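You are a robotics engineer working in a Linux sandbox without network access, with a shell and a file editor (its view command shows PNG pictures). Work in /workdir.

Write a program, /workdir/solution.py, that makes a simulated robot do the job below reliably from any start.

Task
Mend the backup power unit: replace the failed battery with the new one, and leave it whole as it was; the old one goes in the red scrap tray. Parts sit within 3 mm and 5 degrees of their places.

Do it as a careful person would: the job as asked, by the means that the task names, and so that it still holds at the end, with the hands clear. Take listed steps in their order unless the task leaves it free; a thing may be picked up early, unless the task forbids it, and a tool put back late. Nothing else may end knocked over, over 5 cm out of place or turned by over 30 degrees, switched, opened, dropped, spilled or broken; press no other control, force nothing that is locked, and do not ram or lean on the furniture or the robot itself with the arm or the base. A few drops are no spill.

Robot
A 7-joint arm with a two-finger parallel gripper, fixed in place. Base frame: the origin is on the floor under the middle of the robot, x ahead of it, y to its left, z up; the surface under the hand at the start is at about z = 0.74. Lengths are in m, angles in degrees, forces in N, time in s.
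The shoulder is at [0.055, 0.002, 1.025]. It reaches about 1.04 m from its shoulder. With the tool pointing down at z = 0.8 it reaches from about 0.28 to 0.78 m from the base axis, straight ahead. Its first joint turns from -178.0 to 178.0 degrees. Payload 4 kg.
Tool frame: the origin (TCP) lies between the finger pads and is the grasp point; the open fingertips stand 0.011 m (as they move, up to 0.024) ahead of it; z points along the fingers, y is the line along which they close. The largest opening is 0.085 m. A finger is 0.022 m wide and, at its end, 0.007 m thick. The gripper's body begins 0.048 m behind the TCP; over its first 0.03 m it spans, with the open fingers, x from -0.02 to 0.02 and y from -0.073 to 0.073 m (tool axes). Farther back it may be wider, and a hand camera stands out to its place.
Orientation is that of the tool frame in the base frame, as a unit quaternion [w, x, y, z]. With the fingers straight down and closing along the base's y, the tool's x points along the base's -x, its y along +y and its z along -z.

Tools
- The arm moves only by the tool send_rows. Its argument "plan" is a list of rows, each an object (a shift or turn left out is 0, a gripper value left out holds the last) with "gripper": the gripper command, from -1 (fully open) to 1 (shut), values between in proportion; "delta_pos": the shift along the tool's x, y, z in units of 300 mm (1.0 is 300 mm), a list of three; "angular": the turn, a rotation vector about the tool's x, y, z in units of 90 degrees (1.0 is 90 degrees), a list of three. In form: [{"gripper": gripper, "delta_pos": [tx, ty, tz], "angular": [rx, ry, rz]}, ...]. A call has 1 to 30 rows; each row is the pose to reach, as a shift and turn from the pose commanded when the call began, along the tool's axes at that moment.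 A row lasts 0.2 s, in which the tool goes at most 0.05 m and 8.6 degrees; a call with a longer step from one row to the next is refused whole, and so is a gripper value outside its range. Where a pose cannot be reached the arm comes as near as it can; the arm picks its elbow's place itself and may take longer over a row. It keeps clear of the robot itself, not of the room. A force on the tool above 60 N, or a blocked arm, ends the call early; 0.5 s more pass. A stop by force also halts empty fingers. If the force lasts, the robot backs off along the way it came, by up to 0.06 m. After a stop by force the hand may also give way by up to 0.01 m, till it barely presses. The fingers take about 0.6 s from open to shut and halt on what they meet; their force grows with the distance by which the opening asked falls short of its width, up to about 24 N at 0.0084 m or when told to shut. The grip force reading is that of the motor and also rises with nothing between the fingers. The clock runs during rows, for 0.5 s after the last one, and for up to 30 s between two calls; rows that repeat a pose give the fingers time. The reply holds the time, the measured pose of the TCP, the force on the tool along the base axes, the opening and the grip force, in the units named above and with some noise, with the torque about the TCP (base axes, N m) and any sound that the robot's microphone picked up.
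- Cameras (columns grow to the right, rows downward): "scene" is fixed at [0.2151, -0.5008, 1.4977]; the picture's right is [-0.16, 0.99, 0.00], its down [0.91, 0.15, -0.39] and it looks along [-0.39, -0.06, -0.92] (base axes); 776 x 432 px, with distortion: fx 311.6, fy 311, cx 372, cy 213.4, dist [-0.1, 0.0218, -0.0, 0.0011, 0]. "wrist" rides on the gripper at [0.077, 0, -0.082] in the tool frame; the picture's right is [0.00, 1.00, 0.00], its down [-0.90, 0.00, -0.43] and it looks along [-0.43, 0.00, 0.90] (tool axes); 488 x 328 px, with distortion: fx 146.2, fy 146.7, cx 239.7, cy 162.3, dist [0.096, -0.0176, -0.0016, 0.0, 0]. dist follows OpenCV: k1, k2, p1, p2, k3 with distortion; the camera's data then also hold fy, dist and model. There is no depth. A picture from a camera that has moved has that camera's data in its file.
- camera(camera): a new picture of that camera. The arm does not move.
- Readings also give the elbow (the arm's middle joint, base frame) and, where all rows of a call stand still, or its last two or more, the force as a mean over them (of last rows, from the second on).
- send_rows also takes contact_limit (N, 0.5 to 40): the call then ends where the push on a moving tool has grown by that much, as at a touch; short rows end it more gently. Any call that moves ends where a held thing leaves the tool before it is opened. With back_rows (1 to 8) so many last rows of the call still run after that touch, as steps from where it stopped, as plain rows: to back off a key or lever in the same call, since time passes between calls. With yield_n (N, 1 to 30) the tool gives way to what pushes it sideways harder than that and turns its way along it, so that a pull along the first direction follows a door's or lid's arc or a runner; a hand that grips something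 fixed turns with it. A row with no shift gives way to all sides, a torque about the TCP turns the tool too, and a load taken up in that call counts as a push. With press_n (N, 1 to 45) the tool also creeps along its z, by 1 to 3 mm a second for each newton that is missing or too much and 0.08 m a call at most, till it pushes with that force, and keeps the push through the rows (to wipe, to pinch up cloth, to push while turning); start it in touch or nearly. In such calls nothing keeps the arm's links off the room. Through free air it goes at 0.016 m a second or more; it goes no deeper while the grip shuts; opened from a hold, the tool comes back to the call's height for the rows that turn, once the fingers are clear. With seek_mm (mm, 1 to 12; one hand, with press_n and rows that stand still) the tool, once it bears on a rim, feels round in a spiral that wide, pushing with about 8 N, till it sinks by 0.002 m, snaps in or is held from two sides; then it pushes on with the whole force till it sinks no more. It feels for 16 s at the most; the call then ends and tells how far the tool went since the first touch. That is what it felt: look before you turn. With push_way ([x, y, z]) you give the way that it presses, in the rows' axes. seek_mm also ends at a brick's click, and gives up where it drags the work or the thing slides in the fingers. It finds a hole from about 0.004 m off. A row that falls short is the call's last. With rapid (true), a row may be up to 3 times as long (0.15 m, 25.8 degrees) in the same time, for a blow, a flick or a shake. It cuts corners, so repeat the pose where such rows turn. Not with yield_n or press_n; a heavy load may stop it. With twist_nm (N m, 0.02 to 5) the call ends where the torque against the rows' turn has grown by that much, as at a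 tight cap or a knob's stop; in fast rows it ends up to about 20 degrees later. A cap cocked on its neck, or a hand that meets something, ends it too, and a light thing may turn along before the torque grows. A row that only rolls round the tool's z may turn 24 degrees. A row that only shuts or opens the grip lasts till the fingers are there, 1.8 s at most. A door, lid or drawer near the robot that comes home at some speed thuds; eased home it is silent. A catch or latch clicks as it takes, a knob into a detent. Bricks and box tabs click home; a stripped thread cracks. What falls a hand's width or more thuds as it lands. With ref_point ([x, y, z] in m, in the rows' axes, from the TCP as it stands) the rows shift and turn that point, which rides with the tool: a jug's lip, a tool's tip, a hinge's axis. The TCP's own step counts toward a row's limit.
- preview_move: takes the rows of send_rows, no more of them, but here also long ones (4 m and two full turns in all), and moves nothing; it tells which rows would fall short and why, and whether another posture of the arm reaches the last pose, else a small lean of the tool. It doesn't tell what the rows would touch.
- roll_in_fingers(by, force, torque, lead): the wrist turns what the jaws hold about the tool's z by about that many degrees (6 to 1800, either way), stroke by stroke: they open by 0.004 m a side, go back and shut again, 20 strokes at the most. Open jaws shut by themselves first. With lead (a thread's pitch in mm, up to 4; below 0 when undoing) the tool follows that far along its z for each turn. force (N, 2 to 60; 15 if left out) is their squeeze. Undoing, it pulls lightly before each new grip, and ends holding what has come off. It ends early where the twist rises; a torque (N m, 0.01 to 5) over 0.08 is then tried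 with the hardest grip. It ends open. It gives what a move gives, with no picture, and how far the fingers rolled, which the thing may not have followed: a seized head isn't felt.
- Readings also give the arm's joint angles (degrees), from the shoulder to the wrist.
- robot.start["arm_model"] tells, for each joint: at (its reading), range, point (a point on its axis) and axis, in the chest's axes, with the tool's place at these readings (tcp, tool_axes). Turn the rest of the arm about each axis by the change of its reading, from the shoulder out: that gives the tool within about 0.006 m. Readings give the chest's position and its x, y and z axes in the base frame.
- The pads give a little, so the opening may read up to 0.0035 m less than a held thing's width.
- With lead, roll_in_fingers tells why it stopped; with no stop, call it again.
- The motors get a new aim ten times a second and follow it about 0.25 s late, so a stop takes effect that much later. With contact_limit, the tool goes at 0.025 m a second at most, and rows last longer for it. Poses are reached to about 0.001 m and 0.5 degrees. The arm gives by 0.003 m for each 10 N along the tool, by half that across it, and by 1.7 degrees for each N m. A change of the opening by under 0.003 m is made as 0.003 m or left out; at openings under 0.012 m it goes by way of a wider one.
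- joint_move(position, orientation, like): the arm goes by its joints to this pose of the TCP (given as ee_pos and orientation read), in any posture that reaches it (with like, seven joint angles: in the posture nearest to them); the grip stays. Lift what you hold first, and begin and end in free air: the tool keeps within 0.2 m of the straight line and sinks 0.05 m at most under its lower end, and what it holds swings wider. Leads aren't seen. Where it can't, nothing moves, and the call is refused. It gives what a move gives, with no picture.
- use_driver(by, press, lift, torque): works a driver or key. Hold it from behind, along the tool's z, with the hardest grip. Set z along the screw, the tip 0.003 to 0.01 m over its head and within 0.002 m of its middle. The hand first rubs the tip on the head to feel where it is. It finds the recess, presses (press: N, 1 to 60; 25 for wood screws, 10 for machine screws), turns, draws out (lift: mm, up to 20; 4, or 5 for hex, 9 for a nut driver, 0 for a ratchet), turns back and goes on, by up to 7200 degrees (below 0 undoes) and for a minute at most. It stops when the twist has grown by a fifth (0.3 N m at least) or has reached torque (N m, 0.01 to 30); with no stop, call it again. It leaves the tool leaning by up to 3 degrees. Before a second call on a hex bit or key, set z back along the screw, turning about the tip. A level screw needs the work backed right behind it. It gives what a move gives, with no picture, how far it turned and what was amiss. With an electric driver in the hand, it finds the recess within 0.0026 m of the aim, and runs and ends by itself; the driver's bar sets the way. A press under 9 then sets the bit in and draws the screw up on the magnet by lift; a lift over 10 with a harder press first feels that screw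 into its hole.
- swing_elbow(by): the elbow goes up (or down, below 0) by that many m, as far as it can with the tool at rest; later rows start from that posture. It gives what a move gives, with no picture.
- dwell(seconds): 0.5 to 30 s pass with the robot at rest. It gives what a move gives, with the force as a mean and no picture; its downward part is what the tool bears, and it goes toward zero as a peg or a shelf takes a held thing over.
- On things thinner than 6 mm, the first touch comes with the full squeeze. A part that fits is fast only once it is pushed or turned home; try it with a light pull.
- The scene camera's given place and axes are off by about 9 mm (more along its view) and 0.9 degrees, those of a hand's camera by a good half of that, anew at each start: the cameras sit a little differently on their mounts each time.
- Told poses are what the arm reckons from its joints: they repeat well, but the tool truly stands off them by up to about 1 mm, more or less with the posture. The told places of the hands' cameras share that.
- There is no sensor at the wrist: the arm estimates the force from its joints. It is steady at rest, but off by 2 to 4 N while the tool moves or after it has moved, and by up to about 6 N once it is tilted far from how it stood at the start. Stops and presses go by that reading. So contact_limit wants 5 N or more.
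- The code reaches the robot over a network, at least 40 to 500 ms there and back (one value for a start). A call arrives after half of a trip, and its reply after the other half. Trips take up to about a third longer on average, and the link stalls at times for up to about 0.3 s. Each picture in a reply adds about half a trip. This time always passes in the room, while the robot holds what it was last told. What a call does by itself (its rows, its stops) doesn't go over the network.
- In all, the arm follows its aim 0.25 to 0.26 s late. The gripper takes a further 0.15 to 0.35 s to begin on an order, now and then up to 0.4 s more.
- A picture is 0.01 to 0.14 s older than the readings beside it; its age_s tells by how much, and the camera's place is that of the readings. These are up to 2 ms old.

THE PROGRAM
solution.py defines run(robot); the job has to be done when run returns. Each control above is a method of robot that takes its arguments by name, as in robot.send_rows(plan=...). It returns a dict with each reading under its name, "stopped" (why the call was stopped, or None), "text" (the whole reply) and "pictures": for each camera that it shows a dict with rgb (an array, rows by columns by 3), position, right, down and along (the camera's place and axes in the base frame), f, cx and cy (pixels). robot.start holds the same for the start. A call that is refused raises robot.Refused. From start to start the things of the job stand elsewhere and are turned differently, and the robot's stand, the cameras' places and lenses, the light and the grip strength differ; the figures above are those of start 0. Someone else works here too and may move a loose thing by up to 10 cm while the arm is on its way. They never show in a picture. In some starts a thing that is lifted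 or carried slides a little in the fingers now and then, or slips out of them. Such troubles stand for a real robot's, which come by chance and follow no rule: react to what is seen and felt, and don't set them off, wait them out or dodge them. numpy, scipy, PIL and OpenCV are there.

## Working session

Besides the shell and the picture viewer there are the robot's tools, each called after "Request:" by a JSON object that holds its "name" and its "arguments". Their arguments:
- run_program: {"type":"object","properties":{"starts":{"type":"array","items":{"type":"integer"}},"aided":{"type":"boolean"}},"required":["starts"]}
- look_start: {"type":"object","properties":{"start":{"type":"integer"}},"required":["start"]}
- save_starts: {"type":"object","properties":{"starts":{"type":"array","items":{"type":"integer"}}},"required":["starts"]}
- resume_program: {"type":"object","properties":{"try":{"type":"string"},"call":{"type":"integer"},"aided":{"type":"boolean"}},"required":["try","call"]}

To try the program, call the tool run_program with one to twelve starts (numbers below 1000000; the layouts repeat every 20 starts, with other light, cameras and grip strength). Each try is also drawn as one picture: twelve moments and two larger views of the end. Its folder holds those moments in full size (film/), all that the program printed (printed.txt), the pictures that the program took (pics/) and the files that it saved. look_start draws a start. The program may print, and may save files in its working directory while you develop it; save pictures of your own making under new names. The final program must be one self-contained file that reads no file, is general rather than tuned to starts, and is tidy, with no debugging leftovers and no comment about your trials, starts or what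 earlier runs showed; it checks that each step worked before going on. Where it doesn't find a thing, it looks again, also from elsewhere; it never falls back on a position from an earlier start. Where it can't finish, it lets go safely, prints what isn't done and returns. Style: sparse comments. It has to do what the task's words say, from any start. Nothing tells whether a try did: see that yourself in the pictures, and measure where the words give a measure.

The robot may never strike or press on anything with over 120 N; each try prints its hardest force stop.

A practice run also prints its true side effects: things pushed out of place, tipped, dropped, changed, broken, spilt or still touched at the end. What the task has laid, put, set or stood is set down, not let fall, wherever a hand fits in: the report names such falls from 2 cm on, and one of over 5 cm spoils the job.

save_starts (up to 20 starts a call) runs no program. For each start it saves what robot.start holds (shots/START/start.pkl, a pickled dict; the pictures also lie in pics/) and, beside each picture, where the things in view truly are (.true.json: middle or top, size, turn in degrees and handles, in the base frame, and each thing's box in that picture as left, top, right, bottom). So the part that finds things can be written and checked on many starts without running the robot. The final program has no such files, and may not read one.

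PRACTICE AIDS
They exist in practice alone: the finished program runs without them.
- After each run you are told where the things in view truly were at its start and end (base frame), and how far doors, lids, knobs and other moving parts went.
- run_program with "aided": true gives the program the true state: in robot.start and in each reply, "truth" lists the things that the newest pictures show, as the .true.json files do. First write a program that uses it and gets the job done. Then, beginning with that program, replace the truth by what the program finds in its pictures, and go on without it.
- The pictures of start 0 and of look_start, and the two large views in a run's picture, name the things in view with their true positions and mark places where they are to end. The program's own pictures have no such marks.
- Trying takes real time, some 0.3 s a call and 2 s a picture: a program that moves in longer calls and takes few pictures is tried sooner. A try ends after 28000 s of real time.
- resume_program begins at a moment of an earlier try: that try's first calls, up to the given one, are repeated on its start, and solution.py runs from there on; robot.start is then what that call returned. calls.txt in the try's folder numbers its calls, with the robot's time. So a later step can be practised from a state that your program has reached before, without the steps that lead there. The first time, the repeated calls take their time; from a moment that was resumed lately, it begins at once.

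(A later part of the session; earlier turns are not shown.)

```bash
cd /workdir/dev; ls; cat mk.sh; cat p1_head.py
```

```text
bench.py
bench2.py
cal1.npy
dv.py
harness.py
lib0.py
mk.sh
mont.py
p1_head.py
p1_head.v1
p2_vision.py
p2_vision.v1
p3_arm.py
p4_job.py
p4_job.v1
scenA.py
sol.py
stats.sh
t1.py
t10.py
t11.py
t12.py
t13.py
t14.py
t2.py
t3.py
t4.py
t5.py
t6.py
t7.py
t8.py
t9.py
v0.py
vis.py
#!/bin/bash
cd /workdir/dev
cat p1_head.py p2_vision.py > vis.py
if [ -f p3_arm.py ]; then cat p1_head.py p2_vision.py p3_arm.py p4_job.py > sol.py; fi
if [ "$1" = final ]; then cp sol.py ../solution.py; elif [ "$1" = dev ]; then cat sol.py harness.py > ../solution.py; fi
"""Replace the failed battery of the backup power unit.

Cover off, link plug out, failed battery into the scrap tray, new battery in, plug and cover back.
Things are found by colour and measured by fitting their edges in the wrist camera's pictures.
Poses are 4 x 4 matrices in the base frame; lengths are in m, angles in degrees.
"""
import collections
import copy
import functools
import itertools

import cv2
import numpy as np
from scipy.ndimage import gaussian_filter1d, map_coordinates
from scipy.spatial.transform import Rotation

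MAT_Z = 0.746
MAT_RGB = np.array([122.0, 157.0, 135.0])
MAX_GAP = 0.085


class Trouble(Exception):
    """A step did not work; it may be tried again."""


class Lost(Trouble):
    """The held part has left the fingers."""


class GiveUp(Exception):
    """The job can't go on."""


# ---------------------------------------------------------------- poses

def pose(p=(0, 0, 0), yaw=0.0, pitch=0.0, roll=0.0):
    T = np.eye(4)
    T[:3, :3] = Rotation.from_euler('ZYX', [yaw, pitch, roll], degrees=True).as_matrix()
    T[:3, 3] = p
    return T


def twist(d):
    T = np.eye(4)
    T[:3, :3] = cv2.Rodrigues(np.array(d[3:6], float))[0]
    T[:3, 3] = d[:3]
    return T


def inv(T):
    return np.linalg.inv(T)


def apply(T, points):
    return np.asarray(points) @ T[:3, :3].T + T[:3, 3]


def shifted(T, dx=0.0, dy=0.0, dz=0.0):
    T = T.copy()
    T[:3, 3] += (dx, dy, dz)
    return T


def at_height(T, z):
    return shifted(T, dz=z - T[2, 3])


def wrap(angle):
    return (angle + 180) % 360 - 180


def yaw_of(T):
    return np.degrees(np.arctan2(T[1, 0] + T[0, 1] * -np.sign(T[2, 2]), T[0, 0] + T[1, 1] * np.sign(T[2, 2])))


def tilt_of(T):
    return np.degrees(np.arccos(np.clip(T[2, 2], -1, 1)))


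def roll_of(T):
    return np.degrees(np.arctan2(T[2, 1], T[2, 2]))


def level(T):
    return pose(T[:3, 3], np.degrees(np.arctan2(T[1, 0], T[0, 0])))


def apart(A, B):
    """Distance and angle between two poses."""
    turn = Rotation.from_matrix(A[:3, :3].T @ B[:3, :3]).magnitude()
    return np.linalg.norm(A[:3, 3] - B[:3, 3]), np.degrees(turn)


def near(A, B, distance, angle):
    return bool(np.all(np.less(apart(A, B), (distance, angle))))


def tool_down(p, yaw, lean=0.0):
    return pose(p, yaw) @ pose(roll=180) @ pose(pitch=lean)


def corners(centre, half):
    return np.array(centre) + np.array(list(itertools.product((-1, 1), repeat=3))) * half


# ---------------------------------------------------------------- models of the things

# Colour mixes that are higher inside an outline than outside it.
BRIGHT = np.array([0.4, 0.2, 0.4])
GREEN = np.array([0.2, 0.8, 0.0])
WARM = np.array([0.7, 0.0, -0.7])
RED = np.array([0.8, -0.8, 0.0])
BLUE = np.array([-1.0, 0.0, 1.0])
SLATE = np.array([-0.25, -1.0, 1.2])


def edge(middle, along, length, face, side, mix, weight, flat, fillet=0.0):
    """Sample rows: point, direction, the two face normals, colour mix, weight, flatness, fillet."""
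    s = np.linspace(-length, length, int(np.clip(length / 0.0006, 2, 4) + np.clip(length / 0.003 - 4, 0, 10)))
    rest = np.r_[along, face, side, mix, weight, flat, fillet]
    return np.c_[np.array(middle) + s[:, None] * along, np.tile(rest, (len(s), 1))]


def outline(centre, half, mix, weight=1.0, margin=0.003, sides=((0, 1), (0, -1), (1, 1), (1, -1))):
    """The edges of a flat rectangle that faces up."""
    axes = np.eye(3)
    return np.vstack([edge(centre + axes[k] * sign * half[k], axes[1 - k], half[1 - k] - margin,
                           axes[2], axes[k] * sign, mix, weight, 1) for k, sign in sides])


def silhouette(centre, half, mix, weight=1.0, margin=0.004, fillet=0.0):
    """The edges of a box; each counts only where it bounds the box in the picture."""
    axes, rows = np.eye(3), []
    for k, a, b in itertools.product(range(3), (-1, 1), (-1, 1)):
        i, j = (k + 1) % 3, (k + 2) % 3
        if half[k] > margin:
            middle = centre + axes[i] * a * (half[i] - fillet) + axes[j] * b * (half[j] - fillet)
            rows.append(edge(middle, axes[k], half[k] - margin, axes[i] * a, axes[j] * b, mix, weight, 0, fillet))
    return np.vstack(rows)


class Model:
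    """A thing in its own frame (z up): solid boxes, edges, and coloured patches as seen from above.

    A patch is (colour, weight, x, y, half x, half y); later patches cover earlier ones.
    """

    def __init__(self, name, boxes, edges, patches, patch_z, symmetric=False, topples=False):
        self.name, self.boxes, self.edges = name, np.array(boxes), np.vstack(edges)
        self.patches, self.patch_z, self.symmetric, self.topples = patches, patch_z, symmetric, topples
        self.points = np.vstack([corners(*box) for box in boxes])
        low, high = self.points.min(0), self.points.max(0)
        self.bottom = low[2]
        self.face = outline(np.r_[(low + high)[:2] / 2, patch_z], (high - low) / 2, BRIGHT, margin=0)[:, :3]

    def distance(self, T, points):
        """The least distance of some points from the thing at T; below zero inside it."""
        d = abs(apply(inv(T), points)[:, None] - self.boxes[:, 0]) - self.boxes[:, 1]
        return np.min(np.linalg.norm(np.maximum(d, 0), axis=-1) + np.minimum(d.max(-1), 0))

    def crossed(self, eye, points, reach=np.inf):
        """Which rays from an eye through some points meet the thing within `reach` times their length; in its frame."""
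        rays = (points - eye)[:, None] + 1e-12
        a, b = ((self.boxes[:, 0] + s * self.boxes[:, 1] - eye) / rays for s in (-1, 1))
        return np.any(np.minimum(a, b).max(-1) < np.minimum(np.maximum(a, b).min(-1), reach), axis=1)

    def lowest(self, T):
        return apply(T, self.points)[:, 2].min()

    def resting(self, T, z):
        return shifted(T, dz=z - self.lowest(T))


class Part(Model):
    """A thing that is handled.

    The jaws close along its y on `width`, from `slack` more, with their tips at `tip_z`. In the unit it sits at
    `home`, meets its seat `entry` above that, and snaps in if it has a `catch`.
    """

    def __init__(self, name, width, slack, tip_z, home, entry, catch, **model):
        super().__init__(name, **model)
        self.width, self.slack, self.tip_z = width, slack, tip_z
        self.home, self.entry, self.catch = home, entry, catch


def battery(name, label_mix, label, terminals):
    top = 0.026
    edges = [outline((-0.015, 0, top), (0.029, 0.016), label_mix)]
    edges += [outline((0.032, y, top), (0.007, 0.006), mix, 0.6) for y, mix in terminals]
    patches = [('case', 1, 0, 0, 0.0485, 0.0215), (label, 1.5, -0.015, 0, 0.029, 0.016),
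               ('pink', 0.7, 0.032, 0.012, 0.007, 0.006), ('blue', 0.7, 0.032, -0.012, 0.007, 0.006)]
    return Part(name, width=0.043, slack=0.010, tip_z=0.005, home=pose((-0.0003, 0, 0.032)), entry=0.022, catch=False,
                boxes=[((0, 0, 0), (0.0485, 0.0215, top))], edges=edges, patches=patches, patch_z=top)


def power_unit(closed):
    """The unit's frame lies on the mat under the middle of the battery bay, with x toward the outlets."""
    boxes = [((-0.066, 0, RIM / 2), (0.003, 0.056, RIM / 2)), ((0.1046, 0, RIM / 2), (0.0416, 0.056, RIM / 2)),
             ((0, 0, 0.003), (0.063, 0.048, 0.003))]
    case = silhouette((0.0386, 0, RIM / 2), (0.1075, 0.056, RIM / 2), BRIGHT, margin=0.01)
    case = case[case[:, 2] > RIM - 1e-4]
    edges = [case[case[:, 0] > 0.072] if closed else case]
    patches = [('green', 0.5, 0.0386, 0, 0.15, 0.1), ('white', 1, 0.0386, 0, 0.1075, 0.056)]
    for s in (-1, 1):
        boxes += [((0, s * 0.052, RIM / 2), (0.063, 0.004, RIM / 2)),
                  ((0, s * 0.035, 0.014), (0.063, 0.0125, 0.014)), ((s * 0.056, 0, 0.014), (0.007, 0.048, 0.014)),
                  ((0.0313, s * 0.0315, 0.029), (0.008, 0.007, 0.029))]
        edges.append(outline((0.1053, s * 0.025, RIM + 0.0005), (0.024, 0.017), -BRIGHT, margin=0.005))
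        patches.append(('dark', 0.5, 0.1053, s * 0.025, 0.024, 0.017))
    if closed:
        edges.append(silhouette((0, 0, RIM + 0.0015), (0.067, 0.052, 0.0015), SLATE - 0.3 * BRIGHT, margin=0.007))
        patches.append(('slate', 1, 0, 0, 0.067, 0.052))
    else:
        edges.append(outline((0, 0, RIM), (0.063, 0.048), -BRIGHT, 0.5, margin=0.006))
        patches.append((None, 0, 0, 0, 0.063, 0.048))
    return Model('power unit', boxes, edges, patches, RIM)


RIM = 0.076
UNIT, UNIT_CLOSED = power_unit(False), power_unit(True)
TRAY = Model('scrap tray',
             boxes=[((0, 0, 0.002), (0.075, 0.055, 0.002))]
             + [((0, s * 0.052, 0.012), (0.075, 0.003, 0.012)) for s in (-1, 1)]
             + [((s * 0.072, 0, 0.012), (0.003, 0.055, 0.012)) for s in (-1, 1)],
             edges=[silhouette((0, 0, 0.012), (0.075, 0.055, 0.012), RED, margin=0.012, fillet=0.002)],
             patches=[('not red', 0.7, 0, 0, 0.09, 0.07), ('red', 1, 0, 0, 0.075, 0.055)],
             patch_z=0.022, symmetric=True)
COVER = Part('cover', width=0.016, slack=0.020, tip_z=-0.003, home=pose((0, 0, 0.084)), entry=0.006, catch=True,
             boxes=[((0, 0, -0.0065), (0.067, 0.052, 0.0015)), ((0, 0, -0.011), (0.062, 0.047, 0.003)),
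                    ((0, 0, 0.0045), (0.032, 0.008, 0.0095))],
             edges=[silhouette((0, 0, -0.0065), (0.067, 0.052, 0.0015), SLATE, margin=0.007)],
             patches=[('not slate', 0.7, 0, 0, 0.08, 0.065), ('slate', 1, 0, 0, 0.067, 0.052)],
             patch_z=-0.005, symmetric=True)
PLUG = Part('link plug', width=0.022, slack=0.012, tip_z=-0.001, home=pose((0.0313, 0, 0.0615), yaw=-90),
            entry=0.0085, catch=True,
            boxes=[((0, 0, 0.004), (0.037, 0.011, 0.0075))]
            + [((s * 0.0315, 0, -0.0075), (0.004, 0.005, 0.004)) for s in (-1, 1)],
            edges=[silhouette((0, 0, 0.004), (0.037, 0.011, 0.0075), WARM, margin=0.003, fillet=0.0012)]
            + [silhouette((s * 0.0315, 0, -0.0075), (0.004, 0.005, 0.004), WARM, margin=0.002, fillet=0.0005) for s in (-1, 1)],
            patches=[('not warm', 0.7, 0, 0, 0.048, 0.022), ('warm', 1, 0, 0, 0.037, 0.011)],
            patch_z=0.008, symmetric=True, topples=True)
OLD = battery('failed battery', WARM, 'warm', [(-0.012, BLUE)])
NEW = battery('new battery', GREEN, 'pale', [(0.012, RED), (-0.012, BLUE)])


def tip_ahead(gap):
    """How far the fingertips stand ahead of the TCP."""
    return np.sqrt(0.0575 ** 2 - (gap / 2 - 0.0057) ** 2) - 0.033


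def hand_pieces(gap):
    """Convex pieces of the gripper in the tool frame."""
    g, t = gap / 2, tip_ahead(gap)
    profiles = [(0.011, [(g, t), (g + 0.0075, t), (g + 0.009, t - 0.0375), (g, t - 0.0375)]),
                (0.013, [(g + 0.001, t - 0.0375), (g + 0.009, t - 0.019), (g + 0.014, t - 0.034), (g + 0.001, t - 0.05)]),
                (0.013, [(g + 0.01, t - 0.035), (g + 0.02, t - 0.041), (g + 0.032, t - 0.047), (g + 0.032, t - 0.057),
                         (g + 0.001, t - 0.05)]),
                (0.0195, [(g + 0.001, t - 0.042), (g + 0.012, t - 0.039), (g + 0.014, t - 0.047), (0.02, -0.08),
                          (0.007, -0.078)]),
                (0.012, [(g + 0.02, t - 0.05), (g + 0.032, t - 0.05), (0.068, -0.07), (0.068, -0.092), (0.03, -0.09)]),
                (0.02, [(0, -0.05), (0.015, -0.05), (0.03, -0.062), (0.04, -0.09), (0, -0.09)]),
                (0.037, [(0, -0.076), (0.022, -0.08), (0.03, -0.1), (0, -0.1)])]
    return [np.array([(a * half, s * y, z) for y, z in points for a in (-1, 1)])
            for half, points in profiles for s in (-1, 1)]


@functools.lru_cache
def hand_points(gap):
    """Points on the gripper, its camera and the wrist, for clearances."""
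    points = [corners((0.075, 0, -0.092), (0.025, 0.04, 0.02))]
    points += [corners((0, 0, -back), (0.045, 0.045, 0.02)) for back in (0.13, 0.21, 0.29, 0.35)]
    for piece in hand_pieces(gap):
        ring = piece.reshape(-1, 2, 3)
        for s in (0, 1 / 3, 2 / 3):
            between = ring + s * (np.roll(ring, 1, axis=0) - ring)
            points += [between[:, 0], between[:, 1], between.mean(1)]
    return np.vstack(points)
```

```bash
cd /workdir/dev; cat p2_vision.py p3_arm.py
```

```text
# ---------------------------------------------------------------- pictures

MOUNT = pose((0.077, 0, -0.082), pitch=-25.5) @ pose(yaw=90)


def ramp(x, low, high):
    return np.clip((x - low) / (high - low), 0, 1)


def colour_map(rgb, name):
    """How well each pixel, balanced on the mat, fits a named colour (0 to 1)."""
    if name.startswith('not '):
        return 1 - colour_map(rgb, name[4:])
    r, g, b = np.moveaxis(np.log(rgb + 10), -1, 0)
    light = rgb.mean(-1)
    neutral = ramp(np.hypot(r - g, b - g), 0.22, 0.14)
    return {'green': lambda: ramp(g - r, 0.1, 0.18) * ramp(g - b, 0.05, 0.11) * ramp(light, 35, 60),
            'warm': lambda: ramp(np.minimum(r, g) - b, 0.15, 0.35) * ramp(r - g, -0.22, -0.1),
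            'red': lambda: ramp(r - g, 0.25, 0.55) * ramp(g - b, 0.6, 0.4),
            'pink': lambda: ramp(r - g, 0.1, 0.3) * ramp(g - b, 0.25, 0.1),
            'blue': lambda: ramp(b - r, 0.1, 0.28) * ramp(b - g, 0.07, 0.17),
            'slate': lambda: ramp(b - r, 0.08, 0.15) * ramp(b - g, 0.02, 0.06) * ramp(light, 35, 55),
            'white': lambda: neutral * ramp(light, 110, 150),
            'pale': lambda: ramp(g - np.maximum(r, b), -0.08, -0.04) * ramp(abs(r - b), 0.35, 0.25) * ramp(light, 60, 100),
            'dark': lambda: ramp(light, 115, 80),
            'case': lambda: np.maximum(neutral * ramp(light, 200, 160), ramp(light, 80, 60))}[name]()


class Lens:
    """What is learnt about the wrist camera: the error of its mount, and how far bright edges spread (px)."""

    def __init__(self):
        self.error, self.spread = np.zeros(6), 0.7


class Shot:
    """A picture with its geometry; for the wrist camera also the tool's pose and what the hand hides."""

    def __init__(self, picture, lens=None, gap=MAX_GAP):
        self.lens, self.gap = lens, gap
        self.f = np.array([picture['f'], picture.get('fy', picture['f'])])
        self.c = np.array([picture['cx'], picture['cy']])
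        self.dist = picture.get('dist', np.zeros(5))
        u, _, vt = np.linalg.svd(np.array([picture['right'], picture['down'], picture['along']]).T)
        self.told = pose(picture['position'])
        self.told[:3, :3] = u @ vt
        self.tool = self.told @ inv(MOUNT)
        raw = np.asarray(picture['rgb'], np.float32)
        smooth = cv2.blur(raw, (3, 3))
        mat = smooth[colour_map(smooth, 'green') > 0.9]
        self.rgb = raw * (MAT_RGB / np.median(mat, axis=0) if len(mat) > 500 else np.ones(3)).astype(np.float32)
        self.free = np.ones(raw.shape[:2], np.uint8)
        if lens:
            for piece in hand_pieces(gap):
                self.hide(apply(self.tool, piece))

    @property
    def camera(self):
        return self.tool @ twist(self.lens.error) @ MOUNT if self.lens else self.told

    def project(self, points):
        camera = self.camera
        q = (points - camera[:3, 3]) @ camera[:3, :3]
        xy = q[..., :2] / np.maximum(q[..., 2:], 1e-3)
        radius = np.linalg.norm(xy, axis=-1, keepdims=True)
        beyond = np.maximum(radius / 2.0, 1)
        x, y = np.moveaxis(xy / beyond, -1, 0)
        k1, k2, p1, p2, k3 = self.dist
        r2 = x * x + y * y
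        radial = 1 + r2 * (k1 + r2 * (k2 + r2 * k3))
        bent = np.stack([x * radial + 2 * p1 * x * y + p2 * (r2 + 2 * x * x),
                         y * radial + p1 * (r2 + 2 * y * y) + 2 * p2 * x * y], -1)
        return bent * np.minimum(beyond, 20) * self.f + self.c

    def hide(self, points, grow=3):
        """Leave out the part of the picture that a convex body covers."""
        hull = cv2.convexHull(np.round(self.project(points)).astype(np.int32))
        cv2.fillConvexPoly(self.free, hull, 0)
        cv2.polylines(self.free, [hull], True, 0, 2 * grow - 1)

    def sees(self, pixels, border=2):
        h, w = self.free.shape
        x, y = np.moveaxis(np.round(pixels).astype(int), -1, 0)
        inside = (x >= border) & (x < w - border) & (y >= border) & (y < h - border)
        return inside & (self.free[np.clip(y, 0, h - 1), np.clip(x, 0, w - 1)] > 0)

    def from_above(self, frame, half, step):
        """The picture redrawn on the frame's xy plane: colours, where they are valid, and the grid's points."""
        x, y = np.meshgrid(np.arange(-half[0], half[0], step), np.arange(-half[1], half[1], step))
        points = apply(frame, np.stack([x, y, np.zeros_like(x)], -1))
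        pixels = self.project(points).astype(np.float32)
        return cv2.remap(self.rgb, pixels[..., 0], pixels[..., 1], cv2.INTER_LINEAR), self.sees(pixels), points


def search(shot, model, frame, half):
    """The best few matches of the model's patches, upright at the frame's height: scores (0 to 1) and poses."""
    size = max(np.hypot(abs(p[2]) + p[4], abs(p[3]) + p[5]) for p in model.patches)
    step = 0.004 if size > 0.08 else 0.0025
    rgb, valid, points = shot.from_above(shifted(frame, dz=model.patch_z), np.add(half, size), step)
    maps = {p[0]: np.where(valid, colour_map(rgb, p[0]), 0.25).astype(np.float32) for p in model.patches if p[0]}
    n = int(size / step)
    x, y = np.meshgrid(*[np.arange(-n, n + 1) * step] * 2)
    matches = []
    for yaw in (range(-90, 90, 5) if model.symmetric else range(0, 360, 5)):
        c, s = np.cos(np.radians(yaw)), np.sin(np.radians(yaw))
        owner = np.full(x.shape, -1)
        for i, (_, _, px, py, hx, hy) in enumerate(model.patches):
            owner[(abs(c * x + s * y - px) <= hx) & (abs(c * y - s * x - py) <= hy)] = i
        score = 0
        for i, (colour, weight, *_) in enumerate(model.patches):
            if colour:
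                kernel = ((owner == i) / (owner == i).sum()).astype(np.float32)
                mean = cv2.matchTemplate(maps[colour], kernel, cv2.TM_CCORR)
                score = score + weight * np.log(np.maximum(mean, 0) + 0.05)
        row, col = np.unravel_index(np.argmax(score), score.shape)
        matches.append((np.exp(score[row, col] / sum(p[1] for p in model.patches)) - 0.05,
                        pose(points[row + n, col + n] - (0, 0, model.patch_z), yaw_of(frame) + yaw)))
    best = []
    for score, T in sorted(matches, key=lambda match: -match[0]):
        if score > 0.45 and len(best) < 6 and not any(near(T, other, 0.015, 18) for _, other in best):
            best.append((score, T))
    return best


class Edges:
    """Where a shot shows the edges of a model, looked for within a radius (px) of where a pose puts them."""

    def __init__(self, shot, model, T, radius):
        edges, eye = model.edges, apply(inv(T), shot.camera[:3, 3])
        ray = eye - edges[:, :3]
        ray /= np.linalg.norm(ray, axis=1, keepdims=True)
        face, side = np.sum(ray * edges[:, 6:9], 1), np.sum(ray * edges[:, 9:12], 1)
        flat = edges[:, 16] > 0
        keep = np.where(flat, face > 0.3, face * side < 0)
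        facing_up = np.where(face > 0, edges[:, 6:9] @ T[2, :3], edges[:, 9:12] @ T[2, :3]) > 0.5
        edges, ray, flat, facing_up = edges[keep], ray[keep], flat[keep], facing_up[keep]
        edges[~facing_up, 15] *= 0.3  # side faces lie in shade
        out = np.cross(edges[:, 3:6], ray)
        out /= np.linalg.norm(out, axis=1, keepdims=True) + 1e-9
        out *= np.sign(np.sum(out * (edges[:, 9:12] + ~flat[:, None] * edges[:, 6:9]), 1))[:, None]
        points = edges[:, :3] + out * edges[:, 17:]
        at = shot.project(apply(T, points))
        along = shot.project(apply(T, points + 1e-4 * edges[:, 3:6])) - at
        along /= np.linalg.norm(along, axis=1, keepdims=True) + 1e-12
        normal = along[:, ::-1] * (1, -1)
        normal *= np.sign(np.sum(normal * (shot.project(apply(T, points + 1e-4 * out)) - at), 1))[:, None]
        seen = shot.sees(at, 5) & (flat | ~model.crossed(eye, points + 0.0015 * out))
        edges, points, at, along, normal = (a[seen] for a in (edges, points, at, along, normal))

        offsets = np.arange(-radius - 2.5, radius + 2.6, 0.5)
        grid = (at[:, None, None] + offsets[:, None, None] * normal[:, None, None]
                + np.array([-1.0, 0, 1])[:, None] * along[:, None, None])
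        colours = np.stack([map_coordinates(shot.rgb[..., k], [grid[..., 1], grid[..., 0]], order=1, mode='nearest')
                            for k in range(3)], -1).mean(2)
        fall = -2 * gaussian_filter1d(np.sum(colours * edges[:, None, 12:15], -1), 1.5, order=1, mode='nearest')
        rows = np.arange(len(at))
        k = 5 + np.argmax((fall * np.exp(-0.5 * (offsets / (radius + 1)) ** 2))[:, 5:-5], axis=1)
        for _ in range(2):
            k = np.clip(k + np.argmax([fall[rows, k - 1], fall[rows, k], fall[rows, k + 1]], 0) - 1, 5, len(offsets) - 6)
        before, peak, after = fall[rows, k - 1], fall[rows, k], fall[rows, k + 1]
        found = (peak > 4) & (peak >= before) & (peak >= after)
        offset = offsets[k] + 0.25 * (before - after) / np.minimum(before - 2 * peak + after, -1e-6)
        inner, outer = colours[rows, k - 5].mean(-1), colours[rows, k + 5].mean(-1)

        self.shot, self.count, self.worth = shot, edges[:, 15].sum(), edges[found, 15]
        self.points, self.normal = points[found], normal[found]
        self.pixels = (at + offset[:, None] * normal)[found]
        self.contrast = ((inner - outer) / (inner + outer + 1))[found]
        self.weight = (edges[:, 15] * ramp(peak, 0, 12))[found]

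    def misses(self, T):
        gap = np.sum((self.shot.project(apply(T, self.points)) - self.pixels) * self.normal, 1)
        return gap + self.shot.lens.spread * self.contrast


def solve(residuals, x, sigma, scale):
    """Robust Gauss-Newton steps on x, held to zero by a prior of width sigma; also gives x's deviations."""
    for _ in range(4):
        r, weight = residuals(x)
        J = np.stack([(residuals(x + 1e-5 * e)[0] - r) / 1e-5 for e in np.eye(len(x))], 1)
        w = weight / (1 + (r / scale) ** 2) / max(scale, 0.6) ** 2
        H = J.T @ (J * w[:, None]) + np.diag(sigma ** -2)
        x = x - np.linalg.solve(H, J.T @ (w * r) + x / sigma ** 2)
    return x, np.sqrt(np.diag(np.linalg.inv(H)))


def freedom(shift, turn):
    return np.r_[np.maximum(shift, 1e-6), np.radians(np.maximum(turn, 1e-4))]


FLAT = freedom((0.02, 0.02, 0), (0, 0, 15))
FREE = freedom((0.02, 0.02, 0.02), (20, 20, 15))
IN_JAWS = freedom((0.01, 0.0007, 0.01), (0.7, 15, 0.7))
UNMOVED = freedom((0.001, 0.0007, 0.0002), (0.2, 0.2, 0.5))
MOUNT_ERROR = freedom((0.005, 0.005, 0.005), (0.6, 0.6, 0.6))


class Fit:
    """A pose refined on the edges in some shots; `good` is the share of the visible edge points that agree.

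    It is free by `sigma` along and about level axes, or those of `axes`.
    """

    def __init__(self, shots, model, start, sigma, radii=(8, 5, 3, 2, 1.5), axes=None, calibrate=False):
        lens, frame = shots[0].lens, level(start)
        if axes is not None:
            frame[:3, :3] = axes[:3, :3]
        rest, x = inv(frame) @ start, np.zeros(6)
        if calibrate:
            x, sigma = np.r_[x, lens.error, lens.spread], np.r_[sigma, MOUNT_ERROR, 1.0]

        def residuals(x):
            if calibrate:
                lens.error, lens.spread = x[6:12], x[12]
            T = frame @ twist(x) @ rest
            return np.concatenate([e.misses(T) for e in found]), np.concatenate([e.weight for e in found])

        for radius in radii:
            found = [Edges(shot, model, frame @ twist(x) @ rest, radius) for shot in shots]
            x, self.deviation = solve(residuals, x, sigma, radius / 4)
        self.pose = frame @ twist(x) @ rest
        self.hits = np.concatenate([e.worth for e in found]) @ (abs(residuals(x)[0]) < 0.9)
        self.good = self.hits / max(sum(e.count for e in found), 15)

    def holds(self, share):
        return self.good >= share and max(self.deviation[:2]) < 0.0025


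# ---------------------------------------------------------------- the arm

WRIST_BACK, ARM_LENGTH = 0.31, 0.715
PLAY = freedom((0.0012, 0.0012, 0.0012), (0.8, 0.8, 0.8))


class Arm:
    """Moves the tool, keeping track of its measured pose and its commanded one, and watches over what it holds."""

    def __init__(self, robot):
        self.robot, self.width = robot, None
        start = robot.start
        joints = np.array(start['arm_model']['point']) + start['chest position']
        self.shoulder = np.r_[joints[0, :2], joints[1, 2]]
        self.offset = Shot(start['pictures']['wrist']).tool[:3, 3] - start['ee_pos']
        self.note(start)
        self.aim = self.tool

    def note(self, reply):
        self.reply, self.gap = reply, reply['finger_gap']
        self.tool = pose(reply['ee_pos'] + self.offset)
        self.tool[:3, :3] = Rotation.from_quat(np.roll(reply['orientation'], -1)).as_matrix()

    def heard(self, sound):
        return sound in str(self.reply.get('heard'))

    def send(self, plan, end=None, **options):
        """Run rows that end at a pose; tells whether they ran to their end."""
        self.note(self.robot.send_rows(plan=plan, **options))
        stopped = self.reply['stopped']
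        if end is not None:
            # The joints follow with some play: small misses are averaged, large ones are taken as real.
            miss = np.r_[self.tool[:3, 3] - end[:3, 3], Rotation.from_matrix(self.tool[:3, :3] @ end[:3, :3].T).as_rotvec()]
            miss = np.where(abs(miss) < PLAY, 0.25 * miss, miss)
            self.aim = shifted(end, *miss[:3])
            self.aim[:3, :3] = twist(miss)[:3, :3] @ end[:3, :3]
        if self.width and ('left the tool' in str(stopped) or not self.grips(self.width)):
            self.width = None
            raise Lost('it left the fingers')
        return not stopped

    def grips(self, width):
        return abs(self.gap - width + 0.001) < 0.004 and self.reply['grasp_force'] > 3

    def azimuth(self, T):
        return np.degrees(np.arctan2(T[1, 3] - self.shoulder[1], T[0, 3] - self.shoulder[0]))

    def radius(self, T):
        return np.linalg.norm(T[:2, 3] - self.shoulder[:2])

    def roll(self, T):
        """About where the last joint stands with the tool at T."""
        return wrap(yaw_of(T) - self.azimuth(T))

    def overreach(self, T):
        wrist = T @ pose((0, 0, -WRIST_BACK))
        return max(np.linalg.norm(wrist[:3, 3] - self.shoulder) - ARM_LENGTH, 0.26 - self.radius(wrist))

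    def within_reach(self, T):
        """T, drawn along its radius to where the arm gets there."""
        for _ in range(40):
            if self.overreach(T) > 0:
                way = (T[:2, 3] - self.shoulder[:2]) / self.radius(T)
                T = shifted(T, *(way * (0.01 if self.radius(T) < 0.35 else -0.01)))
        return T

    def path(self, goal, step):
        """Poses on an arc round the shoulder, turning the way that keeps the last joint in its range."""
        start = self.aim
        swing = wrap(self.azimuth(goal) - self.azimuth(start))
        turn = wrap(yaw_of(goal) - yaw_of(start))
        roll = self.reply['joint angles'][6] + turn - swing
        if abs(roll) > 175:
            turn -= 360 * np.sign(roll)
        lean = Rotation.from_matrix((inv(start) @ pose(yaw=-turn) @ goal)[:3, :3]).as_rotvec()
        first, last = (np.array([self.azimuth(start) + s, self.radius(T), T[2, 3]]) for s, T in ((0, start), (swing, goal)))
        length = np.linalg.norm((last - first) * (np.radians(max(first[1], last[1])), 1, 1))
        n = int(max(length / step, np.hypot(turn, np.degrees(np.linalg.norm(lean))) / 7.5)) + 1
        for s in np.arange(1, n + 1) / n:
            azimuth, radius, z = first + s * (last - first)
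            T = pose(yaw=s * turn) @ start @ twist(np.r_[0, 0, 0, s * lean])
            T[:3, 3] = apply(pose((*self.shoulder[:2], z), azimuth), (radius, 0, 0))
            yield T

    def move(self, goal, step=0.04, gap=None, **options):
        """Go to a pose; tells whether the move ran to its end."""
        poses = list(self.path(goal, step))
        for i in range(0, len(poses), 22):
            plan = []
            for T in poses[i:i + 22]:
                D = inv(self.aim) @ T
                plan.append({'delta_pos': (D[:3, 3] / 0.3).tolist(),
                             'angular': (Rotation.from_matrix(D[:3, :3]).as_rotvec(degrees=True) / 90).tolist()})
                if gap is not None:
                    plan[-1]['gripper'] = 1 - 2 * gap / MAX_GAP
            if not self.send(plan + plan[-1:], T, **options):
                return False
        return True

    def go(self, goal, step=0.04, gap=None):
        """Go to a pose through free air."""
        for _ in range(2):
            self.move(goal, step, gap)
            if near(self.tool, goal, 0.008, 3):
                return
        raise Trouble('the arm did not get to its place')

    def settle(self, goal):
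        for _ in range(2):
            if not near(self.aim, goal, 0.0004, 0.3):
                self.move(goal, 0.02)

    def push(self, z):
        """Aim at a height that lies under what the tool bears on, then take the load off; tells if a catch snapped."""
        aim = at_height(self.aim, z)
        done = self.move(aim, 0.003)
        snapped = self.heard('snap')
        if done:
            self.aim = aim
            self.move(at_height(aim, self.tool[2, 3]), 0.005)
        return snapped

    def feel_in(self, force):
        """Press down and feel round for the seat; tells if a catch snapped."""
        self.send([{}] * 5, press_n=force, seek_mm=4)
        self.aim = self.tool
        return self.heard('snap')

    def open(self, gap):
        self.width = None
        self.send([{'gripper': 1 - 2 * gap / MAX_GAP}])

    def close_on(self, width):
        self.send([{'gripper': 1.0}])
        if not self.grips(width):
            self.send([{'gripper': 1.0}] * 2)
        if self.grips(width):
            self.width = width
        return self.width is not None

    def square_up(self):
        """Bring the arm to its plain posture, elbow up and camera outward, about where it stands."""
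        goal = self.within_reach(tool_down(self.tool[:3, 3], self.azimuth(self.tool)))
        if abs(self.reply['joint angles'][2]) > 40:
            try:
                self.note(self.robot.joint_move(position=goal[:3, 3].tolist(),
                                                orientation=np.roll(Rotation.from_matrix(goal[:3, :3]).as_quat(), 1).tolist(),
                                                like=[self.azimuth(goal), 15, 0, 85, 0, 80, 0]))
                self.aim = self.tool
            except self.robot.Refused:
                pass
```

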